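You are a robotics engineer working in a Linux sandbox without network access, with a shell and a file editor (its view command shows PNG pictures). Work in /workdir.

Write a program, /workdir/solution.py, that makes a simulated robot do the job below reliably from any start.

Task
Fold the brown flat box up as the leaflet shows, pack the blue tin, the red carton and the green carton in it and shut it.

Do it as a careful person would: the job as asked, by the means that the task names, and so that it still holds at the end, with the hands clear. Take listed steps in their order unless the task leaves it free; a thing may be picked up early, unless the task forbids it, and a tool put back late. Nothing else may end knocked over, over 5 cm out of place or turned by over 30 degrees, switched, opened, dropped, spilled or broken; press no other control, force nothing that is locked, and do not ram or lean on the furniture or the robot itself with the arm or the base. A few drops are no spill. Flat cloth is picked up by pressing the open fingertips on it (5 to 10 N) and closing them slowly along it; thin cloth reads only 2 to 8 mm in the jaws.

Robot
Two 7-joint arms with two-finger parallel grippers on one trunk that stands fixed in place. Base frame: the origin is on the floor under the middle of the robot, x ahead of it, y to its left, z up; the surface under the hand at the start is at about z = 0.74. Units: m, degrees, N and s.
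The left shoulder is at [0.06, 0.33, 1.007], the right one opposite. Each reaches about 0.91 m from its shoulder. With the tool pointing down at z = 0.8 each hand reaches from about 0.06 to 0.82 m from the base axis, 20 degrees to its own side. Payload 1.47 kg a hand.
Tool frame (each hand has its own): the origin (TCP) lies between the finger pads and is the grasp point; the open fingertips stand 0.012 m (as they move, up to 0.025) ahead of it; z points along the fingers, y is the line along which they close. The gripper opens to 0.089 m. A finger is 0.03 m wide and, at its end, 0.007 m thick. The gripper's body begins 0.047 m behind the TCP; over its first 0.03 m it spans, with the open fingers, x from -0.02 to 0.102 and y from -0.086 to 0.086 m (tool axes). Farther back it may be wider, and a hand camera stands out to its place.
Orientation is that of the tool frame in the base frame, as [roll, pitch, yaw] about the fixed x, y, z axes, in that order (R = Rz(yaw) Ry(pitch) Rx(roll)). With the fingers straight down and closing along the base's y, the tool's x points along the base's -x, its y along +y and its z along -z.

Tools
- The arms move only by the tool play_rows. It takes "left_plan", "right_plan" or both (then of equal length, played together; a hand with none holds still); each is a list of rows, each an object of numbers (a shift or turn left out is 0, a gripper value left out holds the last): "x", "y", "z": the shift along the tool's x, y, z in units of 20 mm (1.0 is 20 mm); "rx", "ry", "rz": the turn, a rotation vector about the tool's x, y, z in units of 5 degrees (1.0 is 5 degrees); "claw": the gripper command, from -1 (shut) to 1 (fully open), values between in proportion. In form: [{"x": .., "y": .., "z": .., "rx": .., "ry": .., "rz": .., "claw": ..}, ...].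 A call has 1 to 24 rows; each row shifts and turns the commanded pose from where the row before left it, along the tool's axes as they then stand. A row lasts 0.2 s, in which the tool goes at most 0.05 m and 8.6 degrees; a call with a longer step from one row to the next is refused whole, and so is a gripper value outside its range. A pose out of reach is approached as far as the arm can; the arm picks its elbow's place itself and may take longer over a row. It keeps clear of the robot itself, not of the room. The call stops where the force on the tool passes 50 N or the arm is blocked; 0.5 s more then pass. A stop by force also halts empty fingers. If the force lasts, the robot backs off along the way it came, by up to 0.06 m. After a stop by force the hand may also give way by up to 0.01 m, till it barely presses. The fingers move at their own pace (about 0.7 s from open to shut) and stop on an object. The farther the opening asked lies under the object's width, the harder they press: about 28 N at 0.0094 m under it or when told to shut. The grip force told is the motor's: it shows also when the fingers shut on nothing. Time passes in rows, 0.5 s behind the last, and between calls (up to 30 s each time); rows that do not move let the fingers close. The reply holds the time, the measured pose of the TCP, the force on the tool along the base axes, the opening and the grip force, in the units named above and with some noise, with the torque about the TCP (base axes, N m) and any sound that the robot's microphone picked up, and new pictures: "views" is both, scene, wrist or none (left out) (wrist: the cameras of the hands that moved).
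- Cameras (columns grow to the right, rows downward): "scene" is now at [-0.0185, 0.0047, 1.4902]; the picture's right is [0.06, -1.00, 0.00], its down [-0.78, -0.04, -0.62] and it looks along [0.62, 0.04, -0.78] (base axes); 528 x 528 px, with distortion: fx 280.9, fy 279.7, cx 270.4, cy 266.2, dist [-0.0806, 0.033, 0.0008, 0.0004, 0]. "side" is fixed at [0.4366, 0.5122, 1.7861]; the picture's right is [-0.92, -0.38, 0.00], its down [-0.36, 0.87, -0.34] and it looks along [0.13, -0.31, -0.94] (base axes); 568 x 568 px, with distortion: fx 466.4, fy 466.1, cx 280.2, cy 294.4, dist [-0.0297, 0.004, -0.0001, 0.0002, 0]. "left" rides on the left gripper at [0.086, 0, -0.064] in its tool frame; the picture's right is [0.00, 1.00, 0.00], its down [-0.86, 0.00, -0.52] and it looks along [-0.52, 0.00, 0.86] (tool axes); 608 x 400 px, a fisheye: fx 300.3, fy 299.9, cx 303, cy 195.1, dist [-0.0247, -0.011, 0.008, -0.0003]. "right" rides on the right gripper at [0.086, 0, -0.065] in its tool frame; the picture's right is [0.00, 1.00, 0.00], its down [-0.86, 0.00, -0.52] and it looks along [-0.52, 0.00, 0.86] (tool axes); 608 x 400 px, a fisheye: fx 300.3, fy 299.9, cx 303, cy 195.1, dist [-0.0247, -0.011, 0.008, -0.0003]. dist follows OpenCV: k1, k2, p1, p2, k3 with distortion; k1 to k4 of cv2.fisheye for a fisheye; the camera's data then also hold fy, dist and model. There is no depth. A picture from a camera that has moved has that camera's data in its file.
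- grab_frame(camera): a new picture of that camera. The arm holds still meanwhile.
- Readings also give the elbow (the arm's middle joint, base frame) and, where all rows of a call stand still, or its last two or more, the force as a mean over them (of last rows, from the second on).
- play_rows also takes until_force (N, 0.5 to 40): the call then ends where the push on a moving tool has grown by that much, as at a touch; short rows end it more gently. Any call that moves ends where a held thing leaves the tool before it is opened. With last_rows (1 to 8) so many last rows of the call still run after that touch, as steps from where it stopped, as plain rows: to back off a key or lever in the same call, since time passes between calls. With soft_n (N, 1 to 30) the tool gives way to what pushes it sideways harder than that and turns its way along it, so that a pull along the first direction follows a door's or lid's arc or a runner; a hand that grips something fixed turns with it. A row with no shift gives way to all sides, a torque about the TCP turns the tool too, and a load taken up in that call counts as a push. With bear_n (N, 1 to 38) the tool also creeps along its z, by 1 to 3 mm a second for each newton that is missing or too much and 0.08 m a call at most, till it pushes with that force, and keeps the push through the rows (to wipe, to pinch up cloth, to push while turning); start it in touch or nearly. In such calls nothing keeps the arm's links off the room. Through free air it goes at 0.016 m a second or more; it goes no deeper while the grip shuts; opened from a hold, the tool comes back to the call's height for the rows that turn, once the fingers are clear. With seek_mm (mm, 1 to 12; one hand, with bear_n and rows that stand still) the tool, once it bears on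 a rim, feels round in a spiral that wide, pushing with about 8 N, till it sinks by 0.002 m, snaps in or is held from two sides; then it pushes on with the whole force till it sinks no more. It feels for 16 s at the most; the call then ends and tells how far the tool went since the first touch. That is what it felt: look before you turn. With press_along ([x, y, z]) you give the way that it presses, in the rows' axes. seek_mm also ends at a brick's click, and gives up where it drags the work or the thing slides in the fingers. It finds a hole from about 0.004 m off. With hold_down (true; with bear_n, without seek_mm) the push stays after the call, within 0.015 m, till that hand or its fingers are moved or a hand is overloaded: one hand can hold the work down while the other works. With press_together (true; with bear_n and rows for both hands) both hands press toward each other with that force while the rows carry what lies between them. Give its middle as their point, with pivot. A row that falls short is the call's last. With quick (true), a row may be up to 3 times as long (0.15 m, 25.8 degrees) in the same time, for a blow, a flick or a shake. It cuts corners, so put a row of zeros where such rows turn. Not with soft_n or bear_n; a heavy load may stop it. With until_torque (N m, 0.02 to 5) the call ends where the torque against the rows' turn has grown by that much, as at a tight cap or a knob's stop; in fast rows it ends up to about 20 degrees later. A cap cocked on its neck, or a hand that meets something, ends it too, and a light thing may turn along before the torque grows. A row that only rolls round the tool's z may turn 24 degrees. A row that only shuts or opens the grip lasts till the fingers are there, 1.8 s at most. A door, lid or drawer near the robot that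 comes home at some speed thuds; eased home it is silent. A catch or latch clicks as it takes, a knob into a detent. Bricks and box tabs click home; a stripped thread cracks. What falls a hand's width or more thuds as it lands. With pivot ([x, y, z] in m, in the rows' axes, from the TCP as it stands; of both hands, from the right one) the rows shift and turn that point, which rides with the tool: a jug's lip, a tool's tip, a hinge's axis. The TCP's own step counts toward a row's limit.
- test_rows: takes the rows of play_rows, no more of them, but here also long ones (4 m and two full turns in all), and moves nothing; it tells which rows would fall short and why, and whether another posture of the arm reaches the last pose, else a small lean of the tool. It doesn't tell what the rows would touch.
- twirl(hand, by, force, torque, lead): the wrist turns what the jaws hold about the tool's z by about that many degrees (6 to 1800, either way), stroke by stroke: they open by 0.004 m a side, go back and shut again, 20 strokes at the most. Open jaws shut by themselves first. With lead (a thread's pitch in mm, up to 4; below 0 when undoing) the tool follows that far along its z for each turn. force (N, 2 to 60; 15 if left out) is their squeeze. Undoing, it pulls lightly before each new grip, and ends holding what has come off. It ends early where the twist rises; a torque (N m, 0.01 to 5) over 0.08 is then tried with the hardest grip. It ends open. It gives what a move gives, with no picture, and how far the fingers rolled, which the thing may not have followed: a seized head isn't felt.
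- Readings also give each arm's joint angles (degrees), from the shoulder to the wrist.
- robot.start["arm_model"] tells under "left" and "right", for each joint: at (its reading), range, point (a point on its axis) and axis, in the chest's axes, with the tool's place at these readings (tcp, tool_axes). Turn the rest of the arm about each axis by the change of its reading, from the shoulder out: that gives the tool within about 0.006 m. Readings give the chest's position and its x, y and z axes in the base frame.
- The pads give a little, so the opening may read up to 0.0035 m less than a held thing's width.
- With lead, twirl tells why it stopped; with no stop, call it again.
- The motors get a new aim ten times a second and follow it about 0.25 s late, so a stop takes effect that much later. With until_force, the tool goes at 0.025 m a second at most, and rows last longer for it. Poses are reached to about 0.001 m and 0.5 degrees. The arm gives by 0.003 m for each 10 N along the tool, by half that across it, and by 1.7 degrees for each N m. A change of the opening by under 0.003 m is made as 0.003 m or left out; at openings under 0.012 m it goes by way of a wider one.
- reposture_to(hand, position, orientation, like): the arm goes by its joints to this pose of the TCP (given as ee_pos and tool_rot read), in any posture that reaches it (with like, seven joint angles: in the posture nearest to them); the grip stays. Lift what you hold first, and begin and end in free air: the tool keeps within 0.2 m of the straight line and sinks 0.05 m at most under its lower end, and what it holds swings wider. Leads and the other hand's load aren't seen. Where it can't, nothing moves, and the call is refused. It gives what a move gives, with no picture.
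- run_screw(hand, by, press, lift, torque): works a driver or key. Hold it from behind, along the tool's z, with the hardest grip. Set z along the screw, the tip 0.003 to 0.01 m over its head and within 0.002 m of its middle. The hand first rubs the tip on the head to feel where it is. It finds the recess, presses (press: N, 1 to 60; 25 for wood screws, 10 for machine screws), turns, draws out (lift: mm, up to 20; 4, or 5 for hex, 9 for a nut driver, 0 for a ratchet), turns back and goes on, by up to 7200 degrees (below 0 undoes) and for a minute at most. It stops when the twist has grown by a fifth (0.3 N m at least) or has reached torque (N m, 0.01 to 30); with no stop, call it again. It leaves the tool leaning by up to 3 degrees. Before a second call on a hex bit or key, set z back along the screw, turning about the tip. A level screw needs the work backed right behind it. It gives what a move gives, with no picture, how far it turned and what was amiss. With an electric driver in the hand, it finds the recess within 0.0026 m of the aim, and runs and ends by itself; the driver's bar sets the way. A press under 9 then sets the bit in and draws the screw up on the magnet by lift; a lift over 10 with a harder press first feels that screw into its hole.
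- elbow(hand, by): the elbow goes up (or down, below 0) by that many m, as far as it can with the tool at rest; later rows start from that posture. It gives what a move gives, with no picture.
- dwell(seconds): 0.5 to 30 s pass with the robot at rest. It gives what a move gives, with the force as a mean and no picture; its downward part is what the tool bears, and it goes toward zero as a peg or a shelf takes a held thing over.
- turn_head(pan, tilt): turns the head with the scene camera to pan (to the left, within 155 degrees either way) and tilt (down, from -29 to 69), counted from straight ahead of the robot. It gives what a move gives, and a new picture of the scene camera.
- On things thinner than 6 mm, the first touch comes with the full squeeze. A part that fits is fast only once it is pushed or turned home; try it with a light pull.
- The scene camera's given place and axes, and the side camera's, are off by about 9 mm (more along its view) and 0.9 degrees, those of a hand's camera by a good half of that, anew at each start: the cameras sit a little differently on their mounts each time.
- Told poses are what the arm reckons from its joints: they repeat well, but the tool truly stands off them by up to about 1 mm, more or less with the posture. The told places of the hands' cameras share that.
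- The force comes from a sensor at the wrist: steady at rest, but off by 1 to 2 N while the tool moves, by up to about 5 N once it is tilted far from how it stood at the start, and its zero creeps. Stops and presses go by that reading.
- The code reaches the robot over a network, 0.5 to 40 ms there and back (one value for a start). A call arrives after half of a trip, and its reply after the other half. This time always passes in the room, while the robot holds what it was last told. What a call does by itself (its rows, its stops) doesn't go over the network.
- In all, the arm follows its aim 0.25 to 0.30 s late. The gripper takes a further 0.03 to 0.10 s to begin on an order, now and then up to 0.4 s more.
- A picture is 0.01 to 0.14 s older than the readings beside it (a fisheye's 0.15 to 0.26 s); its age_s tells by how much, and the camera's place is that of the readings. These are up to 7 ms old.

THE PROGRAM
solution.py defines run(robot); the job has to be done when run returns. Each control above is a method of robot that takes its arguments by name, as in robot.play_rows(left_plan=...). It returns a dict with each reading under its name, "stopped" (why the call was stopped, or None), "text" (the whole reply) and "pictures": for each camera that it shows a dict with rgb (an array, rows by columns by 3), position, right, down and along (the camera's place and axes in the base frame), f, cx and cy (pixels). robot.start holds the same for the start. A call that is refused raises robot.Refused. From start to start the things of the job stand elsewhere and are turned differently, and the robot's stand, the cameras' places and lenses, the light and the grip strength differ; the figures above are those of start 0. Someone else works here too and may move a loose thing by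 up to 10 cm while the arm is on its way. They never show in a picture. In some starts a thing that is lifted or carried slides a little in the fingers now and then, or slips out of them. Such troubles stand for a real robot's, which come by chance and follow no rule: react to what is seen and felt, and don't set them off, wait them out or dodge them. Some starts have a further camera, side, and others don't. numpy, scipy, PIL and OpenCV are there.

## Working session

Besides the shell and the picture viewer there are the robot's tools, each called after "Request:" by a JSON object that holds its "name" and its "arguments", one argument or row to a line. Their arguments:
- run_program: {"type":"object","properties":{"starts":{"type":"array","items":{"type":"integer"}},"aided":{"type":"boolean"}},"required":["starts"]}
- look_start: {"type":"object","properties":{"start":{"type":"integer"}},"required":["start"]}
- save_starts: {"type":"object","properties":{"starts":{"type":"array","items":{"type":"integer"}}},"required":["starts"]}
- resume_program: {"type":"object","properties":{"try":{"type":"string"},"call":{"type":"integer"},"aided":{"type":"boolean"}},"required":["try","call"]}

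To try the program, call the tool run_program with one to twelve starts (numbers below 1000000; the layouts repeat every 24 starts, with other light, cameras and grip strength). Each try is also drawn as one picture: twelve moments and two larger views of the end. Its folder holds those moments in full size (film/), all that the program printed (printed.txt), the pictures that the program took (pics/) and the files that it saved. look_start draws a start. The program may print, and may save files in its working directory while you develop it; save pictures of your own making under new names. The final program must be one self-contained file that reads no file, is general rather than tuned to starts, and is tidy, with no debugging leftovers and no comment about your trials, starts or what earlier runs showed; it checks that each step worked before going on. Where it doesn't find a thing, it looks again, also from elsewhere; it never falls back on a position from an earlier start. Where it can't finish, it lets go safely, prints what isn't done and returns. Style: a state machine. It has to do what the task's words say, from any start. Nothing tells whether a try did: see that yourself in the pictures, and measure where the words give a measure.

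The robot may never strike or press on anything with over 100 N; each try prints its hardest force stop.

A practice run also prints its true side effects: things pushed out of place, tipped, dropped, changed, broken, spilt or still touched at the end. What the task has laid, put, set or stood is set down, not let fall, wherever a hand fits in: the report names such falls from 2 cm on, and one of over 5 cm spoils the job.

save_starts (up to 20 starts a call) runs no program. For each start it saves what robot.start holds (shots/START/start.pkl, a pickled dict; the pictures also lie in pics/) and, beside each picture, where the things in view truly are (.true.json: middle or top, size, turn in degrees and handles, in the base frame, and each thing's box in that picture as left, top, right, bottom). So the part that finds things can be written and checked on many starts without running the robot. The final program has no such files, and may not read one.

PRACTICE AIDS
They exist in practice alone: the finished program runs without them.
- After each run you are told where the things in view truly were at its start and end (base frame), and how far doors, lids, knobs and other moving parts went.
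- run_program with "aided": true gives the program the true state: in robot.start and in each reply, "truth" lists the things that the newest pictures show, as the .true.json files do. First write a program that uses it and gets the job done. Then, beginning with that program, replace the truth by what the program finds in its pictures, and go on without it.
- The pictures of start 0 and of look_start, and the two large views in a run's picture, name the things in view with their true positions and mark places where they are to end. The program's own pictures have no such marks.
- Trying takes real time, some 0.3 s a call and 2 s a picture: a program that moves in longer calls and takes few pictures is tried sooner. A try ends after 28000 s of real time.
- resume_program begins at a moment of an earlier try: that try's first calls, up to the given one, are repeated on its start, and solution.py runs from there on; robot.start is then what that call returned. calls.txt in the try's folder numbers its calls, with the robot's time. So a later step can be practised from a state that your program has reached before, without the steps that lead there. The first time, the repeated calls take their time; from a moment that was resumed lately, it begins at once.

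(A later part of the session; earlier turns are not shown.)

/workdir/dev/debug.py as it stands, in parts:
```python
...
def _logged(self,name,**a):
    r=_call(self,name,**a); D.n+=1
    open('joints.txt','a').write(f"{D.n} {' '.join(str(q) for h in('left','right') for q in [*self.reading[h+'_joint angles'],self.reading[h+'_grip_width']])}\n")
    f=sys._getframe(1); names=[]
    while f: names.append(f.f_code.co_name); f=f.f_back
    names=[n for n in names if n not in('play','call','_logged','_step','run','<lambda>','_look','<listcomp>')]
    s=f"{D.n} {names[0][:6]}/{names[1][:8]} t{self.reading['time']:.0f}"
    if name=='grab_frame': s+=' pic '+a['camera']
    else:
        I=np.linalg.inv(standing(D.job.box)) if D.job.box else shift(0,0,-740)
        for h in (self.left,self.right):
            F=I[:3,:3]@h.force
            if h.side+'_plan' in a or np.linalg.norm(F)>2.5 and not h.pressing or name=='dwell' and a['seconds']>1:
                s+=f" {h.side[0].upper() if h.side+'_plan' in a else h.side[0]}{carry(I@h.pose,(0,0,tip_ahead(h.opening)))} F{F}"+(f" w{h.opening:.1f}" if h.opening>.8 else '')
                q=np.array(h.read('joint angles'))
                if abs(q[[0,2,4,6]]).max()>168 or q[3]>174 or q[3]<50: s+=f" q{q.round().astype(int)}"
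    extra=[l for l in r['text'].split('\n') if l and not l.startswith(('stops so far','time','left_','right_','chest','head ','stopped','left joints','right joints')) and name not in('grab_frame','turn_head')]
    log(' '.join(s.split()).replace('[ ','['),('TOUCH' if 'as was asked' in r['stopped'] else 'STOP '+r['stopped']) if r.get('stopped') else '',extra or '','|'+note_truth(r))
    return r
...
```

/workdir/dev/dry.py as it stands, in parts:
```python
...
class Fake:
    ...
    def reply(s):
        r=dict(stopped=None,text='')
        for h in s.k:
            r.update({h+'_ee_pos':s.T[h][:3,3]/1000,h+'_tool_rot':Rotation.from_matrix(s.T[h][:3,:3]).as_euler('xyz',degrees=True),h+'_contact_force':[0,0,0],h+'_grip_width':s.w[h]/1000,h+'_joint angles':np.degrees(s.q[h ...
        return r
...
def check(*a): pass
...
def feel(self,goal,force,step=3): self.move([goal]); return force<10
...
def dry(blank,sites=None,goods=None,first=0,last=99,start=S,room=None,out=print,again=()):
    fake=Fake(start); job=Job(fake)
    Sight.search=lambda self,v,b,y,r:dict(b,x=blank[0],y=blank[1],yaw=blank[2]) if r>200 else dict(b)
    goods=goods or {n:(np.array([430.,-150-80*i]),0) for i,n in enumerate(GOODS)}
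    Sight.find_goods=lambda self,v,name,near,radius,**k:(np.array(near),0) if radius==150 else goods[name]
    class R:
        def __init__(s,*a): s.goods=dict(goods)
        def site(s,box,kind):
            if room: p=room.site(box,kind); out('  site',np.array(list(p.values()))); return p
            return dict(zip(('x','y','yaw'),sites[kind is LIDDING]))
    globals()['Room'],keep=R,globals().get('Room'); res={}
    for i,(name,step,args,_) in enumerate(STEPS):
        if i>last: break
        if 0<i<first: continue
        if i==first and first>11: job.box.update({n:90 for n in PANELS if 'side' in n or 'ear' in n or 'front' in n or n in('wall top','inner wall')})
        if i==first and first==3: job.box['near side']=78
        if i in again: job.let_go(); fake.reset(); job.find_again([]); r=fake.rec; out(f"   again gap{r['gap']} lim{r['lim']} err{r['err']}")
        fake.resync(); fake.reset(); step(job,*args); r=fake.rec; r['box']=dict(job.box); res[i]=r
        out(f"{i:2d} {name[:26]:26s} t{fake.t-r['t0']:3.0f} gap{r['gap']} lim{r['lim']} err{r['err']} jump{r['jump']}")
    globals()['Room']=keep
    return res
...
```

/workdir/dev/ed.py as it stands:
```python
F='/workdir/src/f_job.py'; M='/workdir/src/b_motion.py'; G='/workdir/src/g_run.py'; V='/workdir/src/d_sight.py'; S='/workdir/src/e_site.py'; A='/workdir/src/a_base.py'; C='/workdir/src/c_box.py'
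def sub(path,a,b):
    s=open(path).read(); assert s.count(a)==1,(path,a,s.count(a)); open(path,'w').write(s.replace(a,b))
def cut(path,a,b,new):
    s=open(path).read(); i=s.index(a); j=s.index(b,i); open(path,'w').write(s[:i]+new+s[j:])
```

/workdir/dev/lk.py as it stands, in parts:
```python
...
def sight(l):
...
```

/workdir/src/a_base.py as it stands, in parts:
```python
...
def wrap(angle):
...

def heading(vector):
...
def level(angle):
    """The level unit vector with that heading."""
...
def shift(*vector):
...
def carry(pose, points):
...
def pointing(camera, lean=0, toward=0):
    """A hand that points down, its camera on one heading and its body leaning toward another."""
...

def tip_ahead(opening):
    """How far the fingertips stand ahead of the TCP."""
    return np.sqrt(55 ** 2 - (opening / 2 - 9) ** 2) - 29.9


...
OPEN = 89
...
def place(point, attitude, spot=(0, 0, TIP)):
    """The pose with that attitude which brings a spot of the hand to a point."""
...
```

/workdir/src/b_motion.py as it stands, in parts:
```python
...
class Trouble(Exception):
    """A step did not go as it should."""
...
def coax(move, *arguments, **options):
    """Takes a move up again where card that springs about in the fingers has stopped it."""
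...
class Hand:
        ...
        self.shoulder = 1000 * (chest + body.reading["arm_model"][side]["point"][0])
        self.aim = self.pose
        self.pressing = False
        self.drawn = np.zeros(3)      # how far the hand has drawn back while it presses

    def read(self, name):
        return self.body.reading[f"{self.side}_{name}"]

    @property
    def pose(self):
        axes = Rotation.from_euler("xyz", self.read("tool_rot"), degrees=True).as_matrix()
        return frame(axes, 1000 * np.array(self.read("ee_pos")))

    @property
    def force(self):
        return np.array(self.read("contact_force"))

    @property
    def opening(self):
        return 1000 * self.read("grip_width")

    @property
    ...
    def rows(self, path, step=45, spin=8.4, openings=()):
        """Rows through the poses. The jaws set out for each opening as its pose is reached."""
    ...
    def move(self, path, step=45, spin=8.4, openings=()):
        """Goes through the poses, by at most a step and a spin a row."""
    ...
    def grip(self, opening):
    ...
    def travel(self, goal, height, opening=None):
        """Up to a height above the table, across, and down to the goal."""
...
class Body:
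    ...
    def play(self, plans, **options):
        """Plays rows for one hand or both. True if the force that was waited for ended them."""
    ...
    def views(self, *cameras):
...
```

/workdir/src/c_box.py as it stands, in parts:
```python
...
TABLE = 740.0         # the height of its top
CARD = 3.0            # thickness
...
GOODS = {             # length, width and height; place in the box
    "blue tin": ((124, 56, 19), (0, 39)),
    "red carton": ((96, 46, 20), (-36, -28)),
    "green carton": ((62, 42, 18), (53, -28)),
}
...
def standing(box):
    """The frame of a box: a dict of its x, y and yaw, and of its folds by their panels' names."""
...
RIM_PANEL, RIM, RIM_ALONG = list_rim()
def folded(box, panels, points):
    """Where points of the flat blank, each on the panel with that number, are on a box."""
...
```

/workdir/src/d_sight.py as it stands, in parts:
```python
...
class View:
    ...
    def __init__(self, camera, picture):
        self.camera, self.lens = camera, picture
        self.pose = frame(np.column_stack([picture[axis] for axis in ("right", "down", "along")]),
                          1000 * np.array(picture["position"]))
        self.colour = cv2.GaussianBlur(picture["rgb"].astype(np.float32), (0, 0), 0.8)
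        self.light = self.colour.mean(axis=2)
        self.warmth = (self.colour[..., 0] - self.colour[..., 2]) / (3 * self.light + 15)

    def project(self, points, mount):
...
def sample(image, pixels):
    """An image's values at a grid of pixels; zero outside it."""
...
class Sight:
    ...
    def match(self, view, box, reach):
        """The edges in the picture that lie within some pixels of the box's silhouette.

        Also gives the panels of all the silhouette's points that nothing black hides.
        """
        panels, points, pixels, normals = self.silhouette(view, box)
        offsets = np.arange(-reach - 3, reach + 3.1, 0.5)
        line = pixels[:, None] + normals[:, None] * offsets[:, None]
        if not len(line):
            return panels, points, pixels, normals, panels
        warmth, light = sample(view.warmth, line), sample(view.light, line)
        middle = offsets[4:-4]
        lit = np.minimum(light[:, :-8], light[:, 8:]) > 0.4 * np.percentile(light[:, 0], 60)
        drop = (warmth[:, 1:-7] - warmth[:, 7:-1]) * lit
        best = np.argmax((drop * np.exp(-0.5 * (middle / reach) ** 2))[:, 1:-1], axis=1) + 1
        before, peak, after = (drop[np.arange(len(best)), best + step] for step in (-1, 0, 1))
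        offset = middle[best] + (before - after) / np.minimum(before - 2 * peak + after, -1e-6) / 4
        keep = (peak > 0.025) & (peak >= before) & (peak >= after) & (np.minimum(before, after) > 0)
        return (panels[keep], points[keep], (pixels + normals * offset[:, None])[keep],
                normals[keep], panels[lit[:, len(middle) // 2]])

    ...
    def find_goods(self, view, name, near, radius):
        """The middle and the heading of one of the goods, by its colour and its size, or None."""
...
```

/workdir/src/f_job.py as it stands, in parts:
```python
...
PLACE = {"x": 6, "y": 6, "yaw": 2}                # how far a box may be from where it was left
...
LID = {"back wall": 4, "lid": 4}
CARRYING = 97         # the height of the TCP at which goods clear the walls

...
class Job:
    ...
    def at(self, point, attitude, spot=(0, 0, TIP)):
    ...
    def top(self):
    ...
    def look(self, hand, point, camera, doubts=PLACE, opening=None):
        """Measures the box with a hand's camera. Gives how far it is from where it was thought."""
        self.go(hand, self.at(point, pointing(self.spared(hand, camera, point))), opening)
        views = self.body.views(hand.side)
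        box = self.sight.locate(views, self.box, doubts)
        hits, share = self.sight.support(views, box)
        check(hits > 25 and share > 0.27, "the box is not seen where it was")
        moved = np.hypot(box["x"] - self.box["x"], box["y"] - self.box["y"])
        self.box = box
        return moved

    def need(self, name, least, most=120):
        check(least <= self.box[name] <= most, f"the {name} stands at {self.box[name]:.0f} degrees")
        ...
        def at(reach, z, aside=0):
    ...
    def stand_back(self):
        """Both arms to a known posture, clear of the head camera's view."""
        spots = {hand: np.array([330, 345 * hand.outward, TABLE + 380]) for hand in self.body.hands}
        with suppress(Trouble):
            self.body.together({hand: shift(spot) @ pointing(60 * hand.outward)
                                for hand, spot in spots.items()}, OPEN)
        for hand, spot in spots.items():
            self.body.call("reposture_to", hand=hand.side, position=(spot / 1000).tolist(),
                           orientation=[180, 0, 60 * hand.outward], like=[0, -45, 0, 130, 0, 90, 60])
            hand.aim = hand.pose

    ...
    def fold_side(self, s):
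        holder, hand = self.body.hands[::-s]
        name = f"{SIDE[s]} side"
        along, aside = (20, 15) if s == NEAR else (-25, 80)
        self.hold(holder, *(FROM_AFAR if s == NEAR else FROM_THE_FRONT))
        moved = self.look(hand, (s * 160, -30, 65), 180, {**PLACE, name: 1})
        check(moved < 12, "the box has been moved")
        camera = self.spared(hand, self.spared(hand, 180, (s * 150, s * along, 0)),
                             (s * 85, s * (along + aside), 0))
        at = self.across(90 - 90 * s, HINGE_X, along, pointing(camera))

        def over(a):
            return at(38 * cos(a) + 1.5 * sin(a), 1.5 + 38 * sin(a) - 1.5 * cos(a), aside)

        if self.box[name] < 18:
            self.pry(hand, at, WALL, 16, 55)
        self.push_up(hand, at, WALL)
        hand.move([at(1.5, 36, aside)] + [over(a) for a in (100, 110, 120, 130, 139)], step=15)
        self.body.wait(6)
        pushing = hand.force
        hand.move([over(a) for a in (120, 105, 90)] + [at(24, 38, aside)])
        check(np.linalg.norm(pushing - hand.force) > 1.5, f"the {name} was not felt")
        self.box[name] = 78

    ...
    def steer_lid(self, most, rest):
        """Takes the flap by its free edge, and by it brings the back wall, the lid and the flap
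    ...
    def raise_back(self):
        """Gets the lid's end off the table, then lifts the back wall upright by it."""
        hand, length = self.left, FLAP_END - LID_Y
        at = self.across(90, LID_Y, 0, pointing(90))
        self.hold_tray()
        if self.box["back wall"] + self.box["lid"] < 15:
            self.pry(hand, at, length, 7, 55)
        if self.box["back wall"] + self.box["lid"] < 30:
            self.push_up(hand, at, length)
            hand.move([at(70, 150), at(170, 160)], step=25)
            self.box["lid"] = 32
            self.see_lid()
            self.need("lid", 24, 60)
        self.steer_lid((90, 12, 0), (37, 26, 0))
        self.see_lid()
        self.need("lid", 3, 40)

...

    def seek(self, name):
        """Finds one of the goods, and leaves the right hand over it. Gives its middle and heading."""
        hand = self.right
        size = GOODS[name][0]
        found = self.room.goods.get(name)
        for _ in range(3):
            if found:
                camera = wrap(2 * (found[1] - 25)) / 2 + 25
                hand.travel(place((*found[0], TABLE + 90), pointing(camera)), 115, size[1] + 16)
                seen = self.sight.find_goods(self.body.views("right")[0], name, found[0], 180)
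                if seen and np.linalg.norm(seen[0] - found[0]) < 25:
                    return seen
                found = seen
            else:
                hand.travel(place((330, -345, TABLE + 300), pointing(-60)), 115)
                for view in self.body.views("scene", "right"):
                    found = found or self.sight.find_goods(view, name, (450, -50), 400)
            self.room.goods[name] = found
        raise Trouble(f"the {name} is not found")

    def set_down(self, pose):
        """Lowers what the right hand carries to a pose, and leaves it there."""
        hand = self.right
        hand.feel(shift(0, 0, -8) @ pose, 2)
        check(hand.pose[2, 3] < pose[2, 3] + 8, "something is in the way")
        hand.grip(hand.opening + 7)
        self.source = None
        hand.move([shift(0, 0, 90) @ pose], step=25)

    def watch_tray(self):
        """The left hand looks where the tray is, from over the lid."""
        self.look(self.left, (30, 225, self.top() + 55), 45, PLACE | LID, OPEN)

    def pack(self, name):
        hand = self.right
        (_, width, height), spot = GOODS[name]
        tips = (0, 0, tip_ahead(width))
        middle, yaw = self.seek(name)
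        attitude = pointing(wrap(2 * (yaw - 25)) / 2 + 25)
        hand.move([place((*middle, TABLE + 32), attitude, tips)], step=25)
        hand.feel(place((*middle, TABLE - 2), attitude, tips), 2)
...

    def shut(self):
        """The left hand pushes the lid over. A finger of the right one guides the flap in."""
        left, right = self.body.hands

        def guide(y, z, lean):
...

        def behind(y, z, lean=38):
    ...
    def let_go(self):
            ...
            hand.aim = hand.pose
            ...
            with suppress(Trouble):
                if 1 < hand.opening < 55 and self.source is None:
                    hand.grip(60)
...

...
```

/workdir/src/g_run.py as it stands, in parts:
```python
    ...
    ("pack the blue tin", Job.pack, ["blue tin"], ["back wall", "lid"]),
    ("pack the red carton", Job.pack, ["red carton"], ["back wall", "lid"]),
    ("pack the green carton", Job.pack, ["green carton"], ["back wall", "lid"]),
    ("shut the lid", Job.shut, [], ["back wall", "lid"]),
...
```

View /workdir/runs/043_start16/film.png

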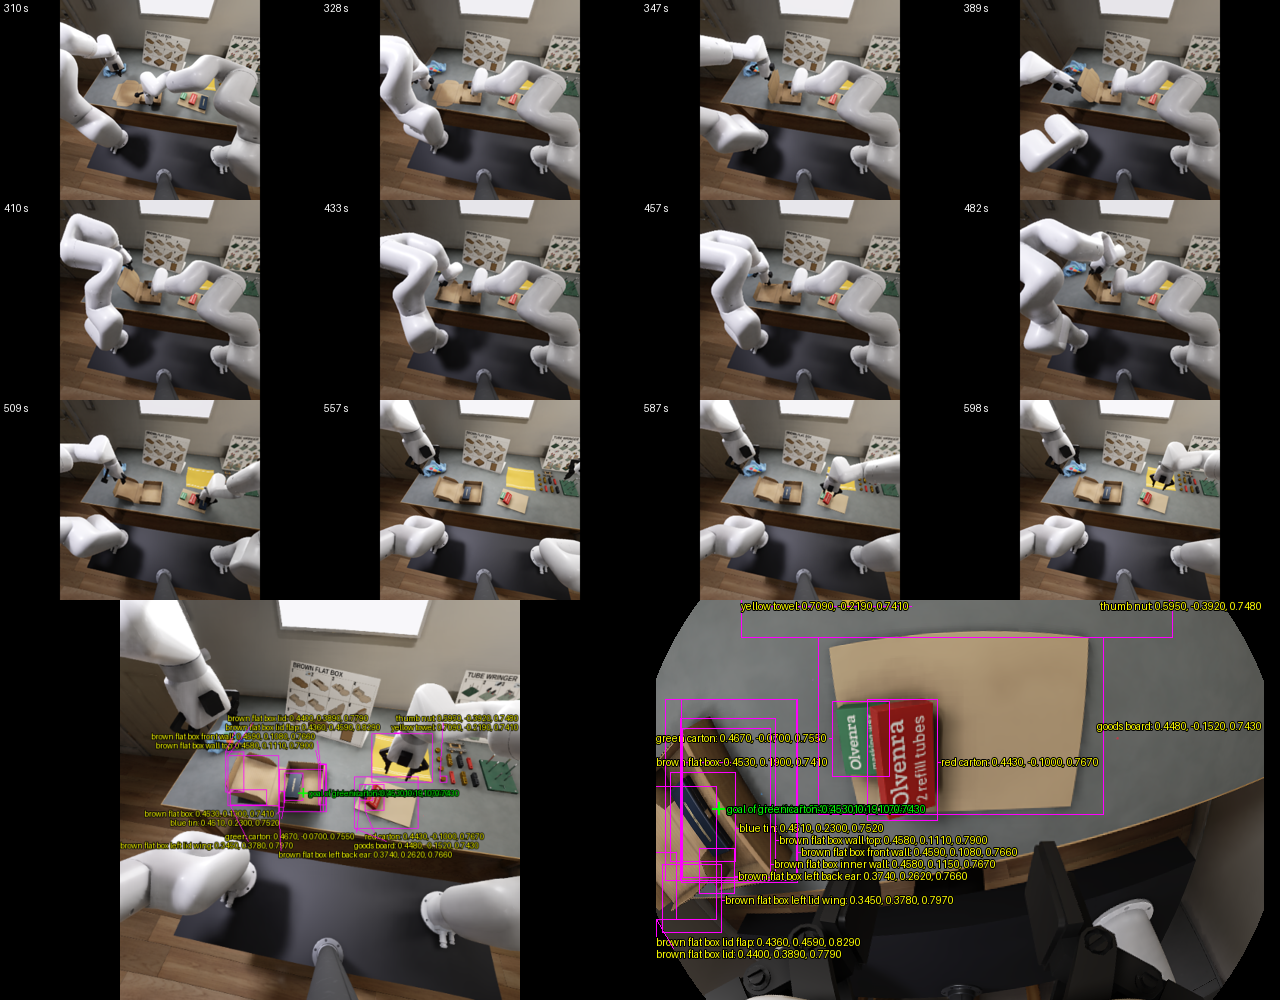

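```bash
cd /workdir/dev && cat > /tmp/e.py <<'EOF'
from ed import *
sub(V,'''        self.warmth = (self.colour[..., 0] - self.colour[..., 2]) / (3 * self.light + 15)
''','''        brown = self.colour[..., 0] - self.colour[..., 2]
        self.warmth = brown / (3 * self.light + 15)
        self.tan = brown / (self.light + np.percentile(self.light, 70)) / 1.5     # alike in shade
''')
sub(V,'warmth, light = sample(view.warmth, line)','tan, light = sample(view.tan, line)')
sub(V,'drop = (warmth[:, 1:-7] - warmth[:, 7:-1]) * lit','drop = (tan[:, 1:-7] - tan[:, 7:-1]) * lit')
sub(C,'(0, 39)','(0, 36.5)'); sub(C,'(-36, -28)','(-36, -30)'); sub(C,'(53, -28)','(53, -30)')
sub(F,'CARRYING = 97 ','CARRYING = 94 ')
sub(F,'self.steer_lid((90, 12, 0), (37, 26, 0))','self.steer_lid((95, 17, 0), (40, 28, 0))')
sub(F,'''"""Measures the box with a hand's camera. Gives how far it is from where it was thought."""''','''"""Measures the box with a hand's camera. Gives the view."""''')
sub(F,'''        moved = np.hypot(box["x"] - self.box["x"], box["y"] - self.box["y"])
        self.box = box
        return moved
''','''        moved = np.hypot(box["x"] - self.box["x"], box["y"] - self.box["y"])
        self.box = box
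        check(moved < 12, "the box has been moved")
        return views[0]
''')
sub(F,'''        moved = self.look(hand, (s * 160, -30, 65), 180, {**PLACE, name: 1})
        check(moved < 12, "the box has been moved")
''','''        self.look(hand, (s * 160, -30, 65), 180, {**PLACE, name: 1})
''')
cut(F,'    def seek(self, name):','    def shut(self):','''    def seek(self, name):
        """Finds one of the goods, and leaves the right hand over it. Gives its middle and heading."""
        hand, found = self.right, self.room.goods[name]
        for _ in range(4):
            if found:
                hand.travel(place((*found[0], TABLE + 90), along(found[1])), 115, GOODS[name][0][1] + 16)
                seen = self.sight.find_goods(self.body.views("right")[0], name, found[0], 180)
                if seen and np.linalg.norm(seen[0] - found[0]) < 25:
                    self.room.goods[name] = seen
                    return seen
                found = seen
            else:
                hand.travel(place((330, -345, TABLE + 300), pointing(-60)), 115)
                for view in self.body.views("scene", "right"):
                    found = found or self.sight.find_goods(view, name, (450, -50), 400)
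            self.room.goods[name] = found
        raise Trouble(f"the {name} is not found")

    def drag_clear(self, name):
        """Drags one of the goods by its top, away from what keeps the fingers from its sides."""
        hand, (middle, yaw) = self.right, self.room.goods[name]
        rim = folded(self.box, RIM_PANEL, RIM)
        others = [found[0] for other, found in self.room.goods.items() if found and other != name]

        def room(way):
            spot = middle + way[:2]
            return min(*np.linalg.norm(rim[rim[:, 2] > TABLE + 30, :2] - spot, axis=1),
                       *[np.linalg.norm(other - spot) - 25 for other in others])

        way = max(35 * level(yaw + 90), 35 * level(yaw - 90), key=room)
        hand.travel(place((*middle, TABLE + 75), along(yaw)), 115, opening=0)
        check(hand.feel(place((*middle, TABLE + 12), along(yaw)), 2), f"the {name} is not felt")
        self.body.play({hand: hand.rows([hand.aim] * 3 + [shift(way) @ hand.aim], 4)}, bear_n=4)
        hand.aim = hand.pose

    def pick(self, name):
        hand, (_, width, height) = self.right, GOODS[name][0]
        tips = (0, 0, tip_ahead(width))
        for _ in range(3):
            middle, yaw = self.seek(name)
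            hand.move([place((*middle, TABLE + 70), along(yaw), tips)], step=25)
            hand.feel(place((*middle, TABLE - 2), along(yaw), tips), 2)
            if hand.height < 11:
                break
            self.drag_clear(name)
        else:
            raise Trouble(f"the fingers don't go down beside the {name}")
        hand.move([place((*middle, TABLE + hand.height + height - 11), along(yaw), tips)], step=10)
        hand.grip(width - 7)
        check(abs(hand.opening - width) < 4, f"the {name} is not between the fingers")
        self.source = hand.aim

    def set_down(self, pose, slack):
        """Lowers what the right hand carries till it stands, at most some way over a pose."""
        hand = self.right
        hand.travel(shift(0, 0, 55) @ pose, CARRYING)
        check(hand.holds, "what was carried has slipped out")
        hand.feel(shift(0, 0, -8) @ pose, 2)
        check(hand.pose[2, 3] < pose[2, 3] + slack, "something is in the way")
        hand.grip(hand.opening + 7)
        self.source = None
        hand.move([shift(0, 0, 90) @ pose], step=25)

    def watch_tray(self):
        """The left hand looks where the tray is, from over the lid."""
        self.look(self.left, (30, 225, self.top() + 55), 45, PLACE | LID, OPEN)

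    def packed(self, name):
        found, spot = self.room.goods[name], carry(standing(self.box), (*GOODS[name][1], 0))[:2]
        return (found and np.linalg.norm(found[0] - spot) < 8
                and abs(wrap(2 * (found[1] - self.box["yaw"]))) < 14)

    def pack(self, *names):
        """Sees to it that these goods lie in their places in the tray."""
        for name in names:
            if not self.packed(name):
                (_, width, height), spot = GOODS[name]
                self.pick(name)
                self.watch_tray()
                self.set_down(self.at((*spot, CARD + height - 11), pointing(0), (0, 0, tip_ahead(width))), 14)
        view = self.look(self.right, (0, 0, 160), 0, PLACE | LID)
        for name in names:
            self.room.goods[name] = self.sight.find_goods(view, name, standing(self.box)[:2, 3], 150)
        for name in names:
            check(self.packed(name), f"the {name} is out of its place")

''')
sub(F,'''        with suppress(Trouble):
            if self.source is not None:
                self.right.travel(shift(0, 0, 30) @ self.source, CARRYING)
                self.set_down(self.source)
''','''        if self.source is not None and self.right.holds:
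            coax(self.set_down, self.source, np.inf)
        self.source = None
''')
sub(F,'if 1 < hand.opening < 55 and self.source is None:','if 1 < hand.opening < 55:')
sub(M,'''    @property
    def height(self):''','''    @property
    def holds(self):
        return self.read("gripper_force") > 5 and self.opening > 1

    @property
    def height(self):''')
sub(A,'''def tip_ahead(opening):''','''def lengthwise(yaw):
    """A hand that points down on a long thing, its camera at the end that is easier to reach."""
    return pointing(wrap(2 * (yaw - 25)) / 2 + 25)


def tip_ahead(opening):''')
s=open(F).read().replace('along(yaw)','lengthwise(yaw)').replace('along(found[1])','lengthwise(found[1])'); open(F,'w').write(s)
sub(G,'Job.pack, ["red carton"], ["back wall", "lid"]','Job.pack, ["blue tin", "red carton"], ["back wall", "lid"]')
sub(G,'Job.pack, ["green carton"], ["back wall", "lid"]','Job.pack, list(GOODS), ["back wall", "lid"]')
sub('/workdir/dev/debug.py','''+(f" w{h.opening:.1f}" if h.opening>.8 else '')''','''+(f" w{h.opening:.1f}" if h.opening>.8 else '')+(f" g{h.read('gripper_force'):.0f}" if h.opening>30 and h.read('gripper_force')>1 else '')''')
sub('/workdir/dev/dry.py',"lambda self,v,name,near,radius,**k:(np.array(near),0) if radius==150 else goods[name]","lambda self,v,name,near,radius,**k:(carry(standing(job.box),(*GOODS[name][1],0))[:2],job.box['yaw']) if radius==150 else goods[name]")
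sub('/workdir/dev/dry.py',"h+'_contact_force':[0,0,0],","h+'_contact_force':[0,0,0],h+'_gripper_force':0,")
EOF
PYTHONPATH=. python3 /tmp/e.py && python3 dry.py | tail -11 && cd .. && ./B tries=3
```

```text
13 bend the near wing         t 20 gap(95, 8, 10, 4) lim(9, 'l', 4, 2) err(0, 'l', 7) jump(10, 'l', 7, 5)
14 bend the far wing          t 18 gap(40, 6, 9, 4) lim(32, 'l', 4, 1) err(0, 'l', 7) jump(10, 'l', 7, 1)
15 fold the flap              t 21 gap(81, 11, 10, 4) lim(39, 'l', 4, 5) err(0, 'l', 7) jump(6, 'l', 7, 5)
16 fold the far wing          t 14 gap(189, 8, 8, 2) lim(43, 'l', 4, 1) err(0, 'l', 3) jump(8, 'l', 7, 1)
17 fold the near wing         t 12 gap(179, 8, 8, 2) lim(6, 'l', 4, 1) err(0, 'l', 3) jump(12, 'l', 2, 1)
18 raise the lid              t 27 gap(32, 10, 11, 4) lim(10, 'l', 4, 1) err(0, 'l', 8) jump(11, 'l', 7, 1)
19 pack the blue tin          t 22 gap(92, 1, 4, 12) lim(15, 'l', 7, 7) err(0, 'r', 12) jump(9, 'r', 4, 8)
20 pack the red carton        t 17 gap(120, 1, 4, 1) lim(34, 'r', 4, 3) err(0, 'r', 11) jump(8, 'r', 4, 1)
21 pack the green carton      t 18 gap(125, 1, 4, 1) lim(31, 'r', 4, 3) err(0, 'r', 11) jump(9, 'r', 4, 7)
22 shut the lid               t 56 gap(58, 0, 3, 15) lim(15, 'l', 7, 21) err(0, 'r', 19) jump(9, 'r', 7, 13)
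2.0430543422698975
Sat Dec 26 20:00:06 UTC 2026
```

```bash
cd /workdir && ls && wc -l src/*.py solution.py && cat B
```

```text
B
L
LL
dev
mont.py
pics
runs
shots
solution.py
src
start0
v
vis.py
   101 src/a_base.py
   215 src/b_motion.py
    90 src/c_box.py
   226 src/d_sight.py
   100 src/e_site.py
   560 src/f_job.py
    55 src/g_run.py
  1462 solution.py
  2809 total
#!/usr/bin/env python3
"""./B final | ./B [until=N] [tries=N] [from=RUN:STEP] [x=extra.py]"""
import sys,glob,pickle,zlib,base64,os,subprocess
os.chdir('/workdir'); s=''.join(open(f).read() for f in sorted(glob.glob('src/?_*.py')))
o=dict(a.split('=') for a in sys.argv[1:] if '=' in a)
if 'final' not in sys.argv:
    s+=open('dev/debug.py').read()+f"UNTIL={o.get('until',99)}\nTRIES={o.get('tries','TRIES')}\n"
    if 'from' in o:
        r,i=o['from'].split(':'); st=pickle.loads(zlib.decompress(open(f'runs/{r}/states.pkl','rb').read()))[int(i)]
        s+=f"RESUME={base64.b64encode(zlib.compress(pickle.dumps(st)))!r}\n"; print('resume',r,'call',st['n'])
    if 'x' in o: s+=open(o['x']).read()
open('solution.py','w').write(s); subprocess.run('python3 -c "import solution"; date',shell=True)
```

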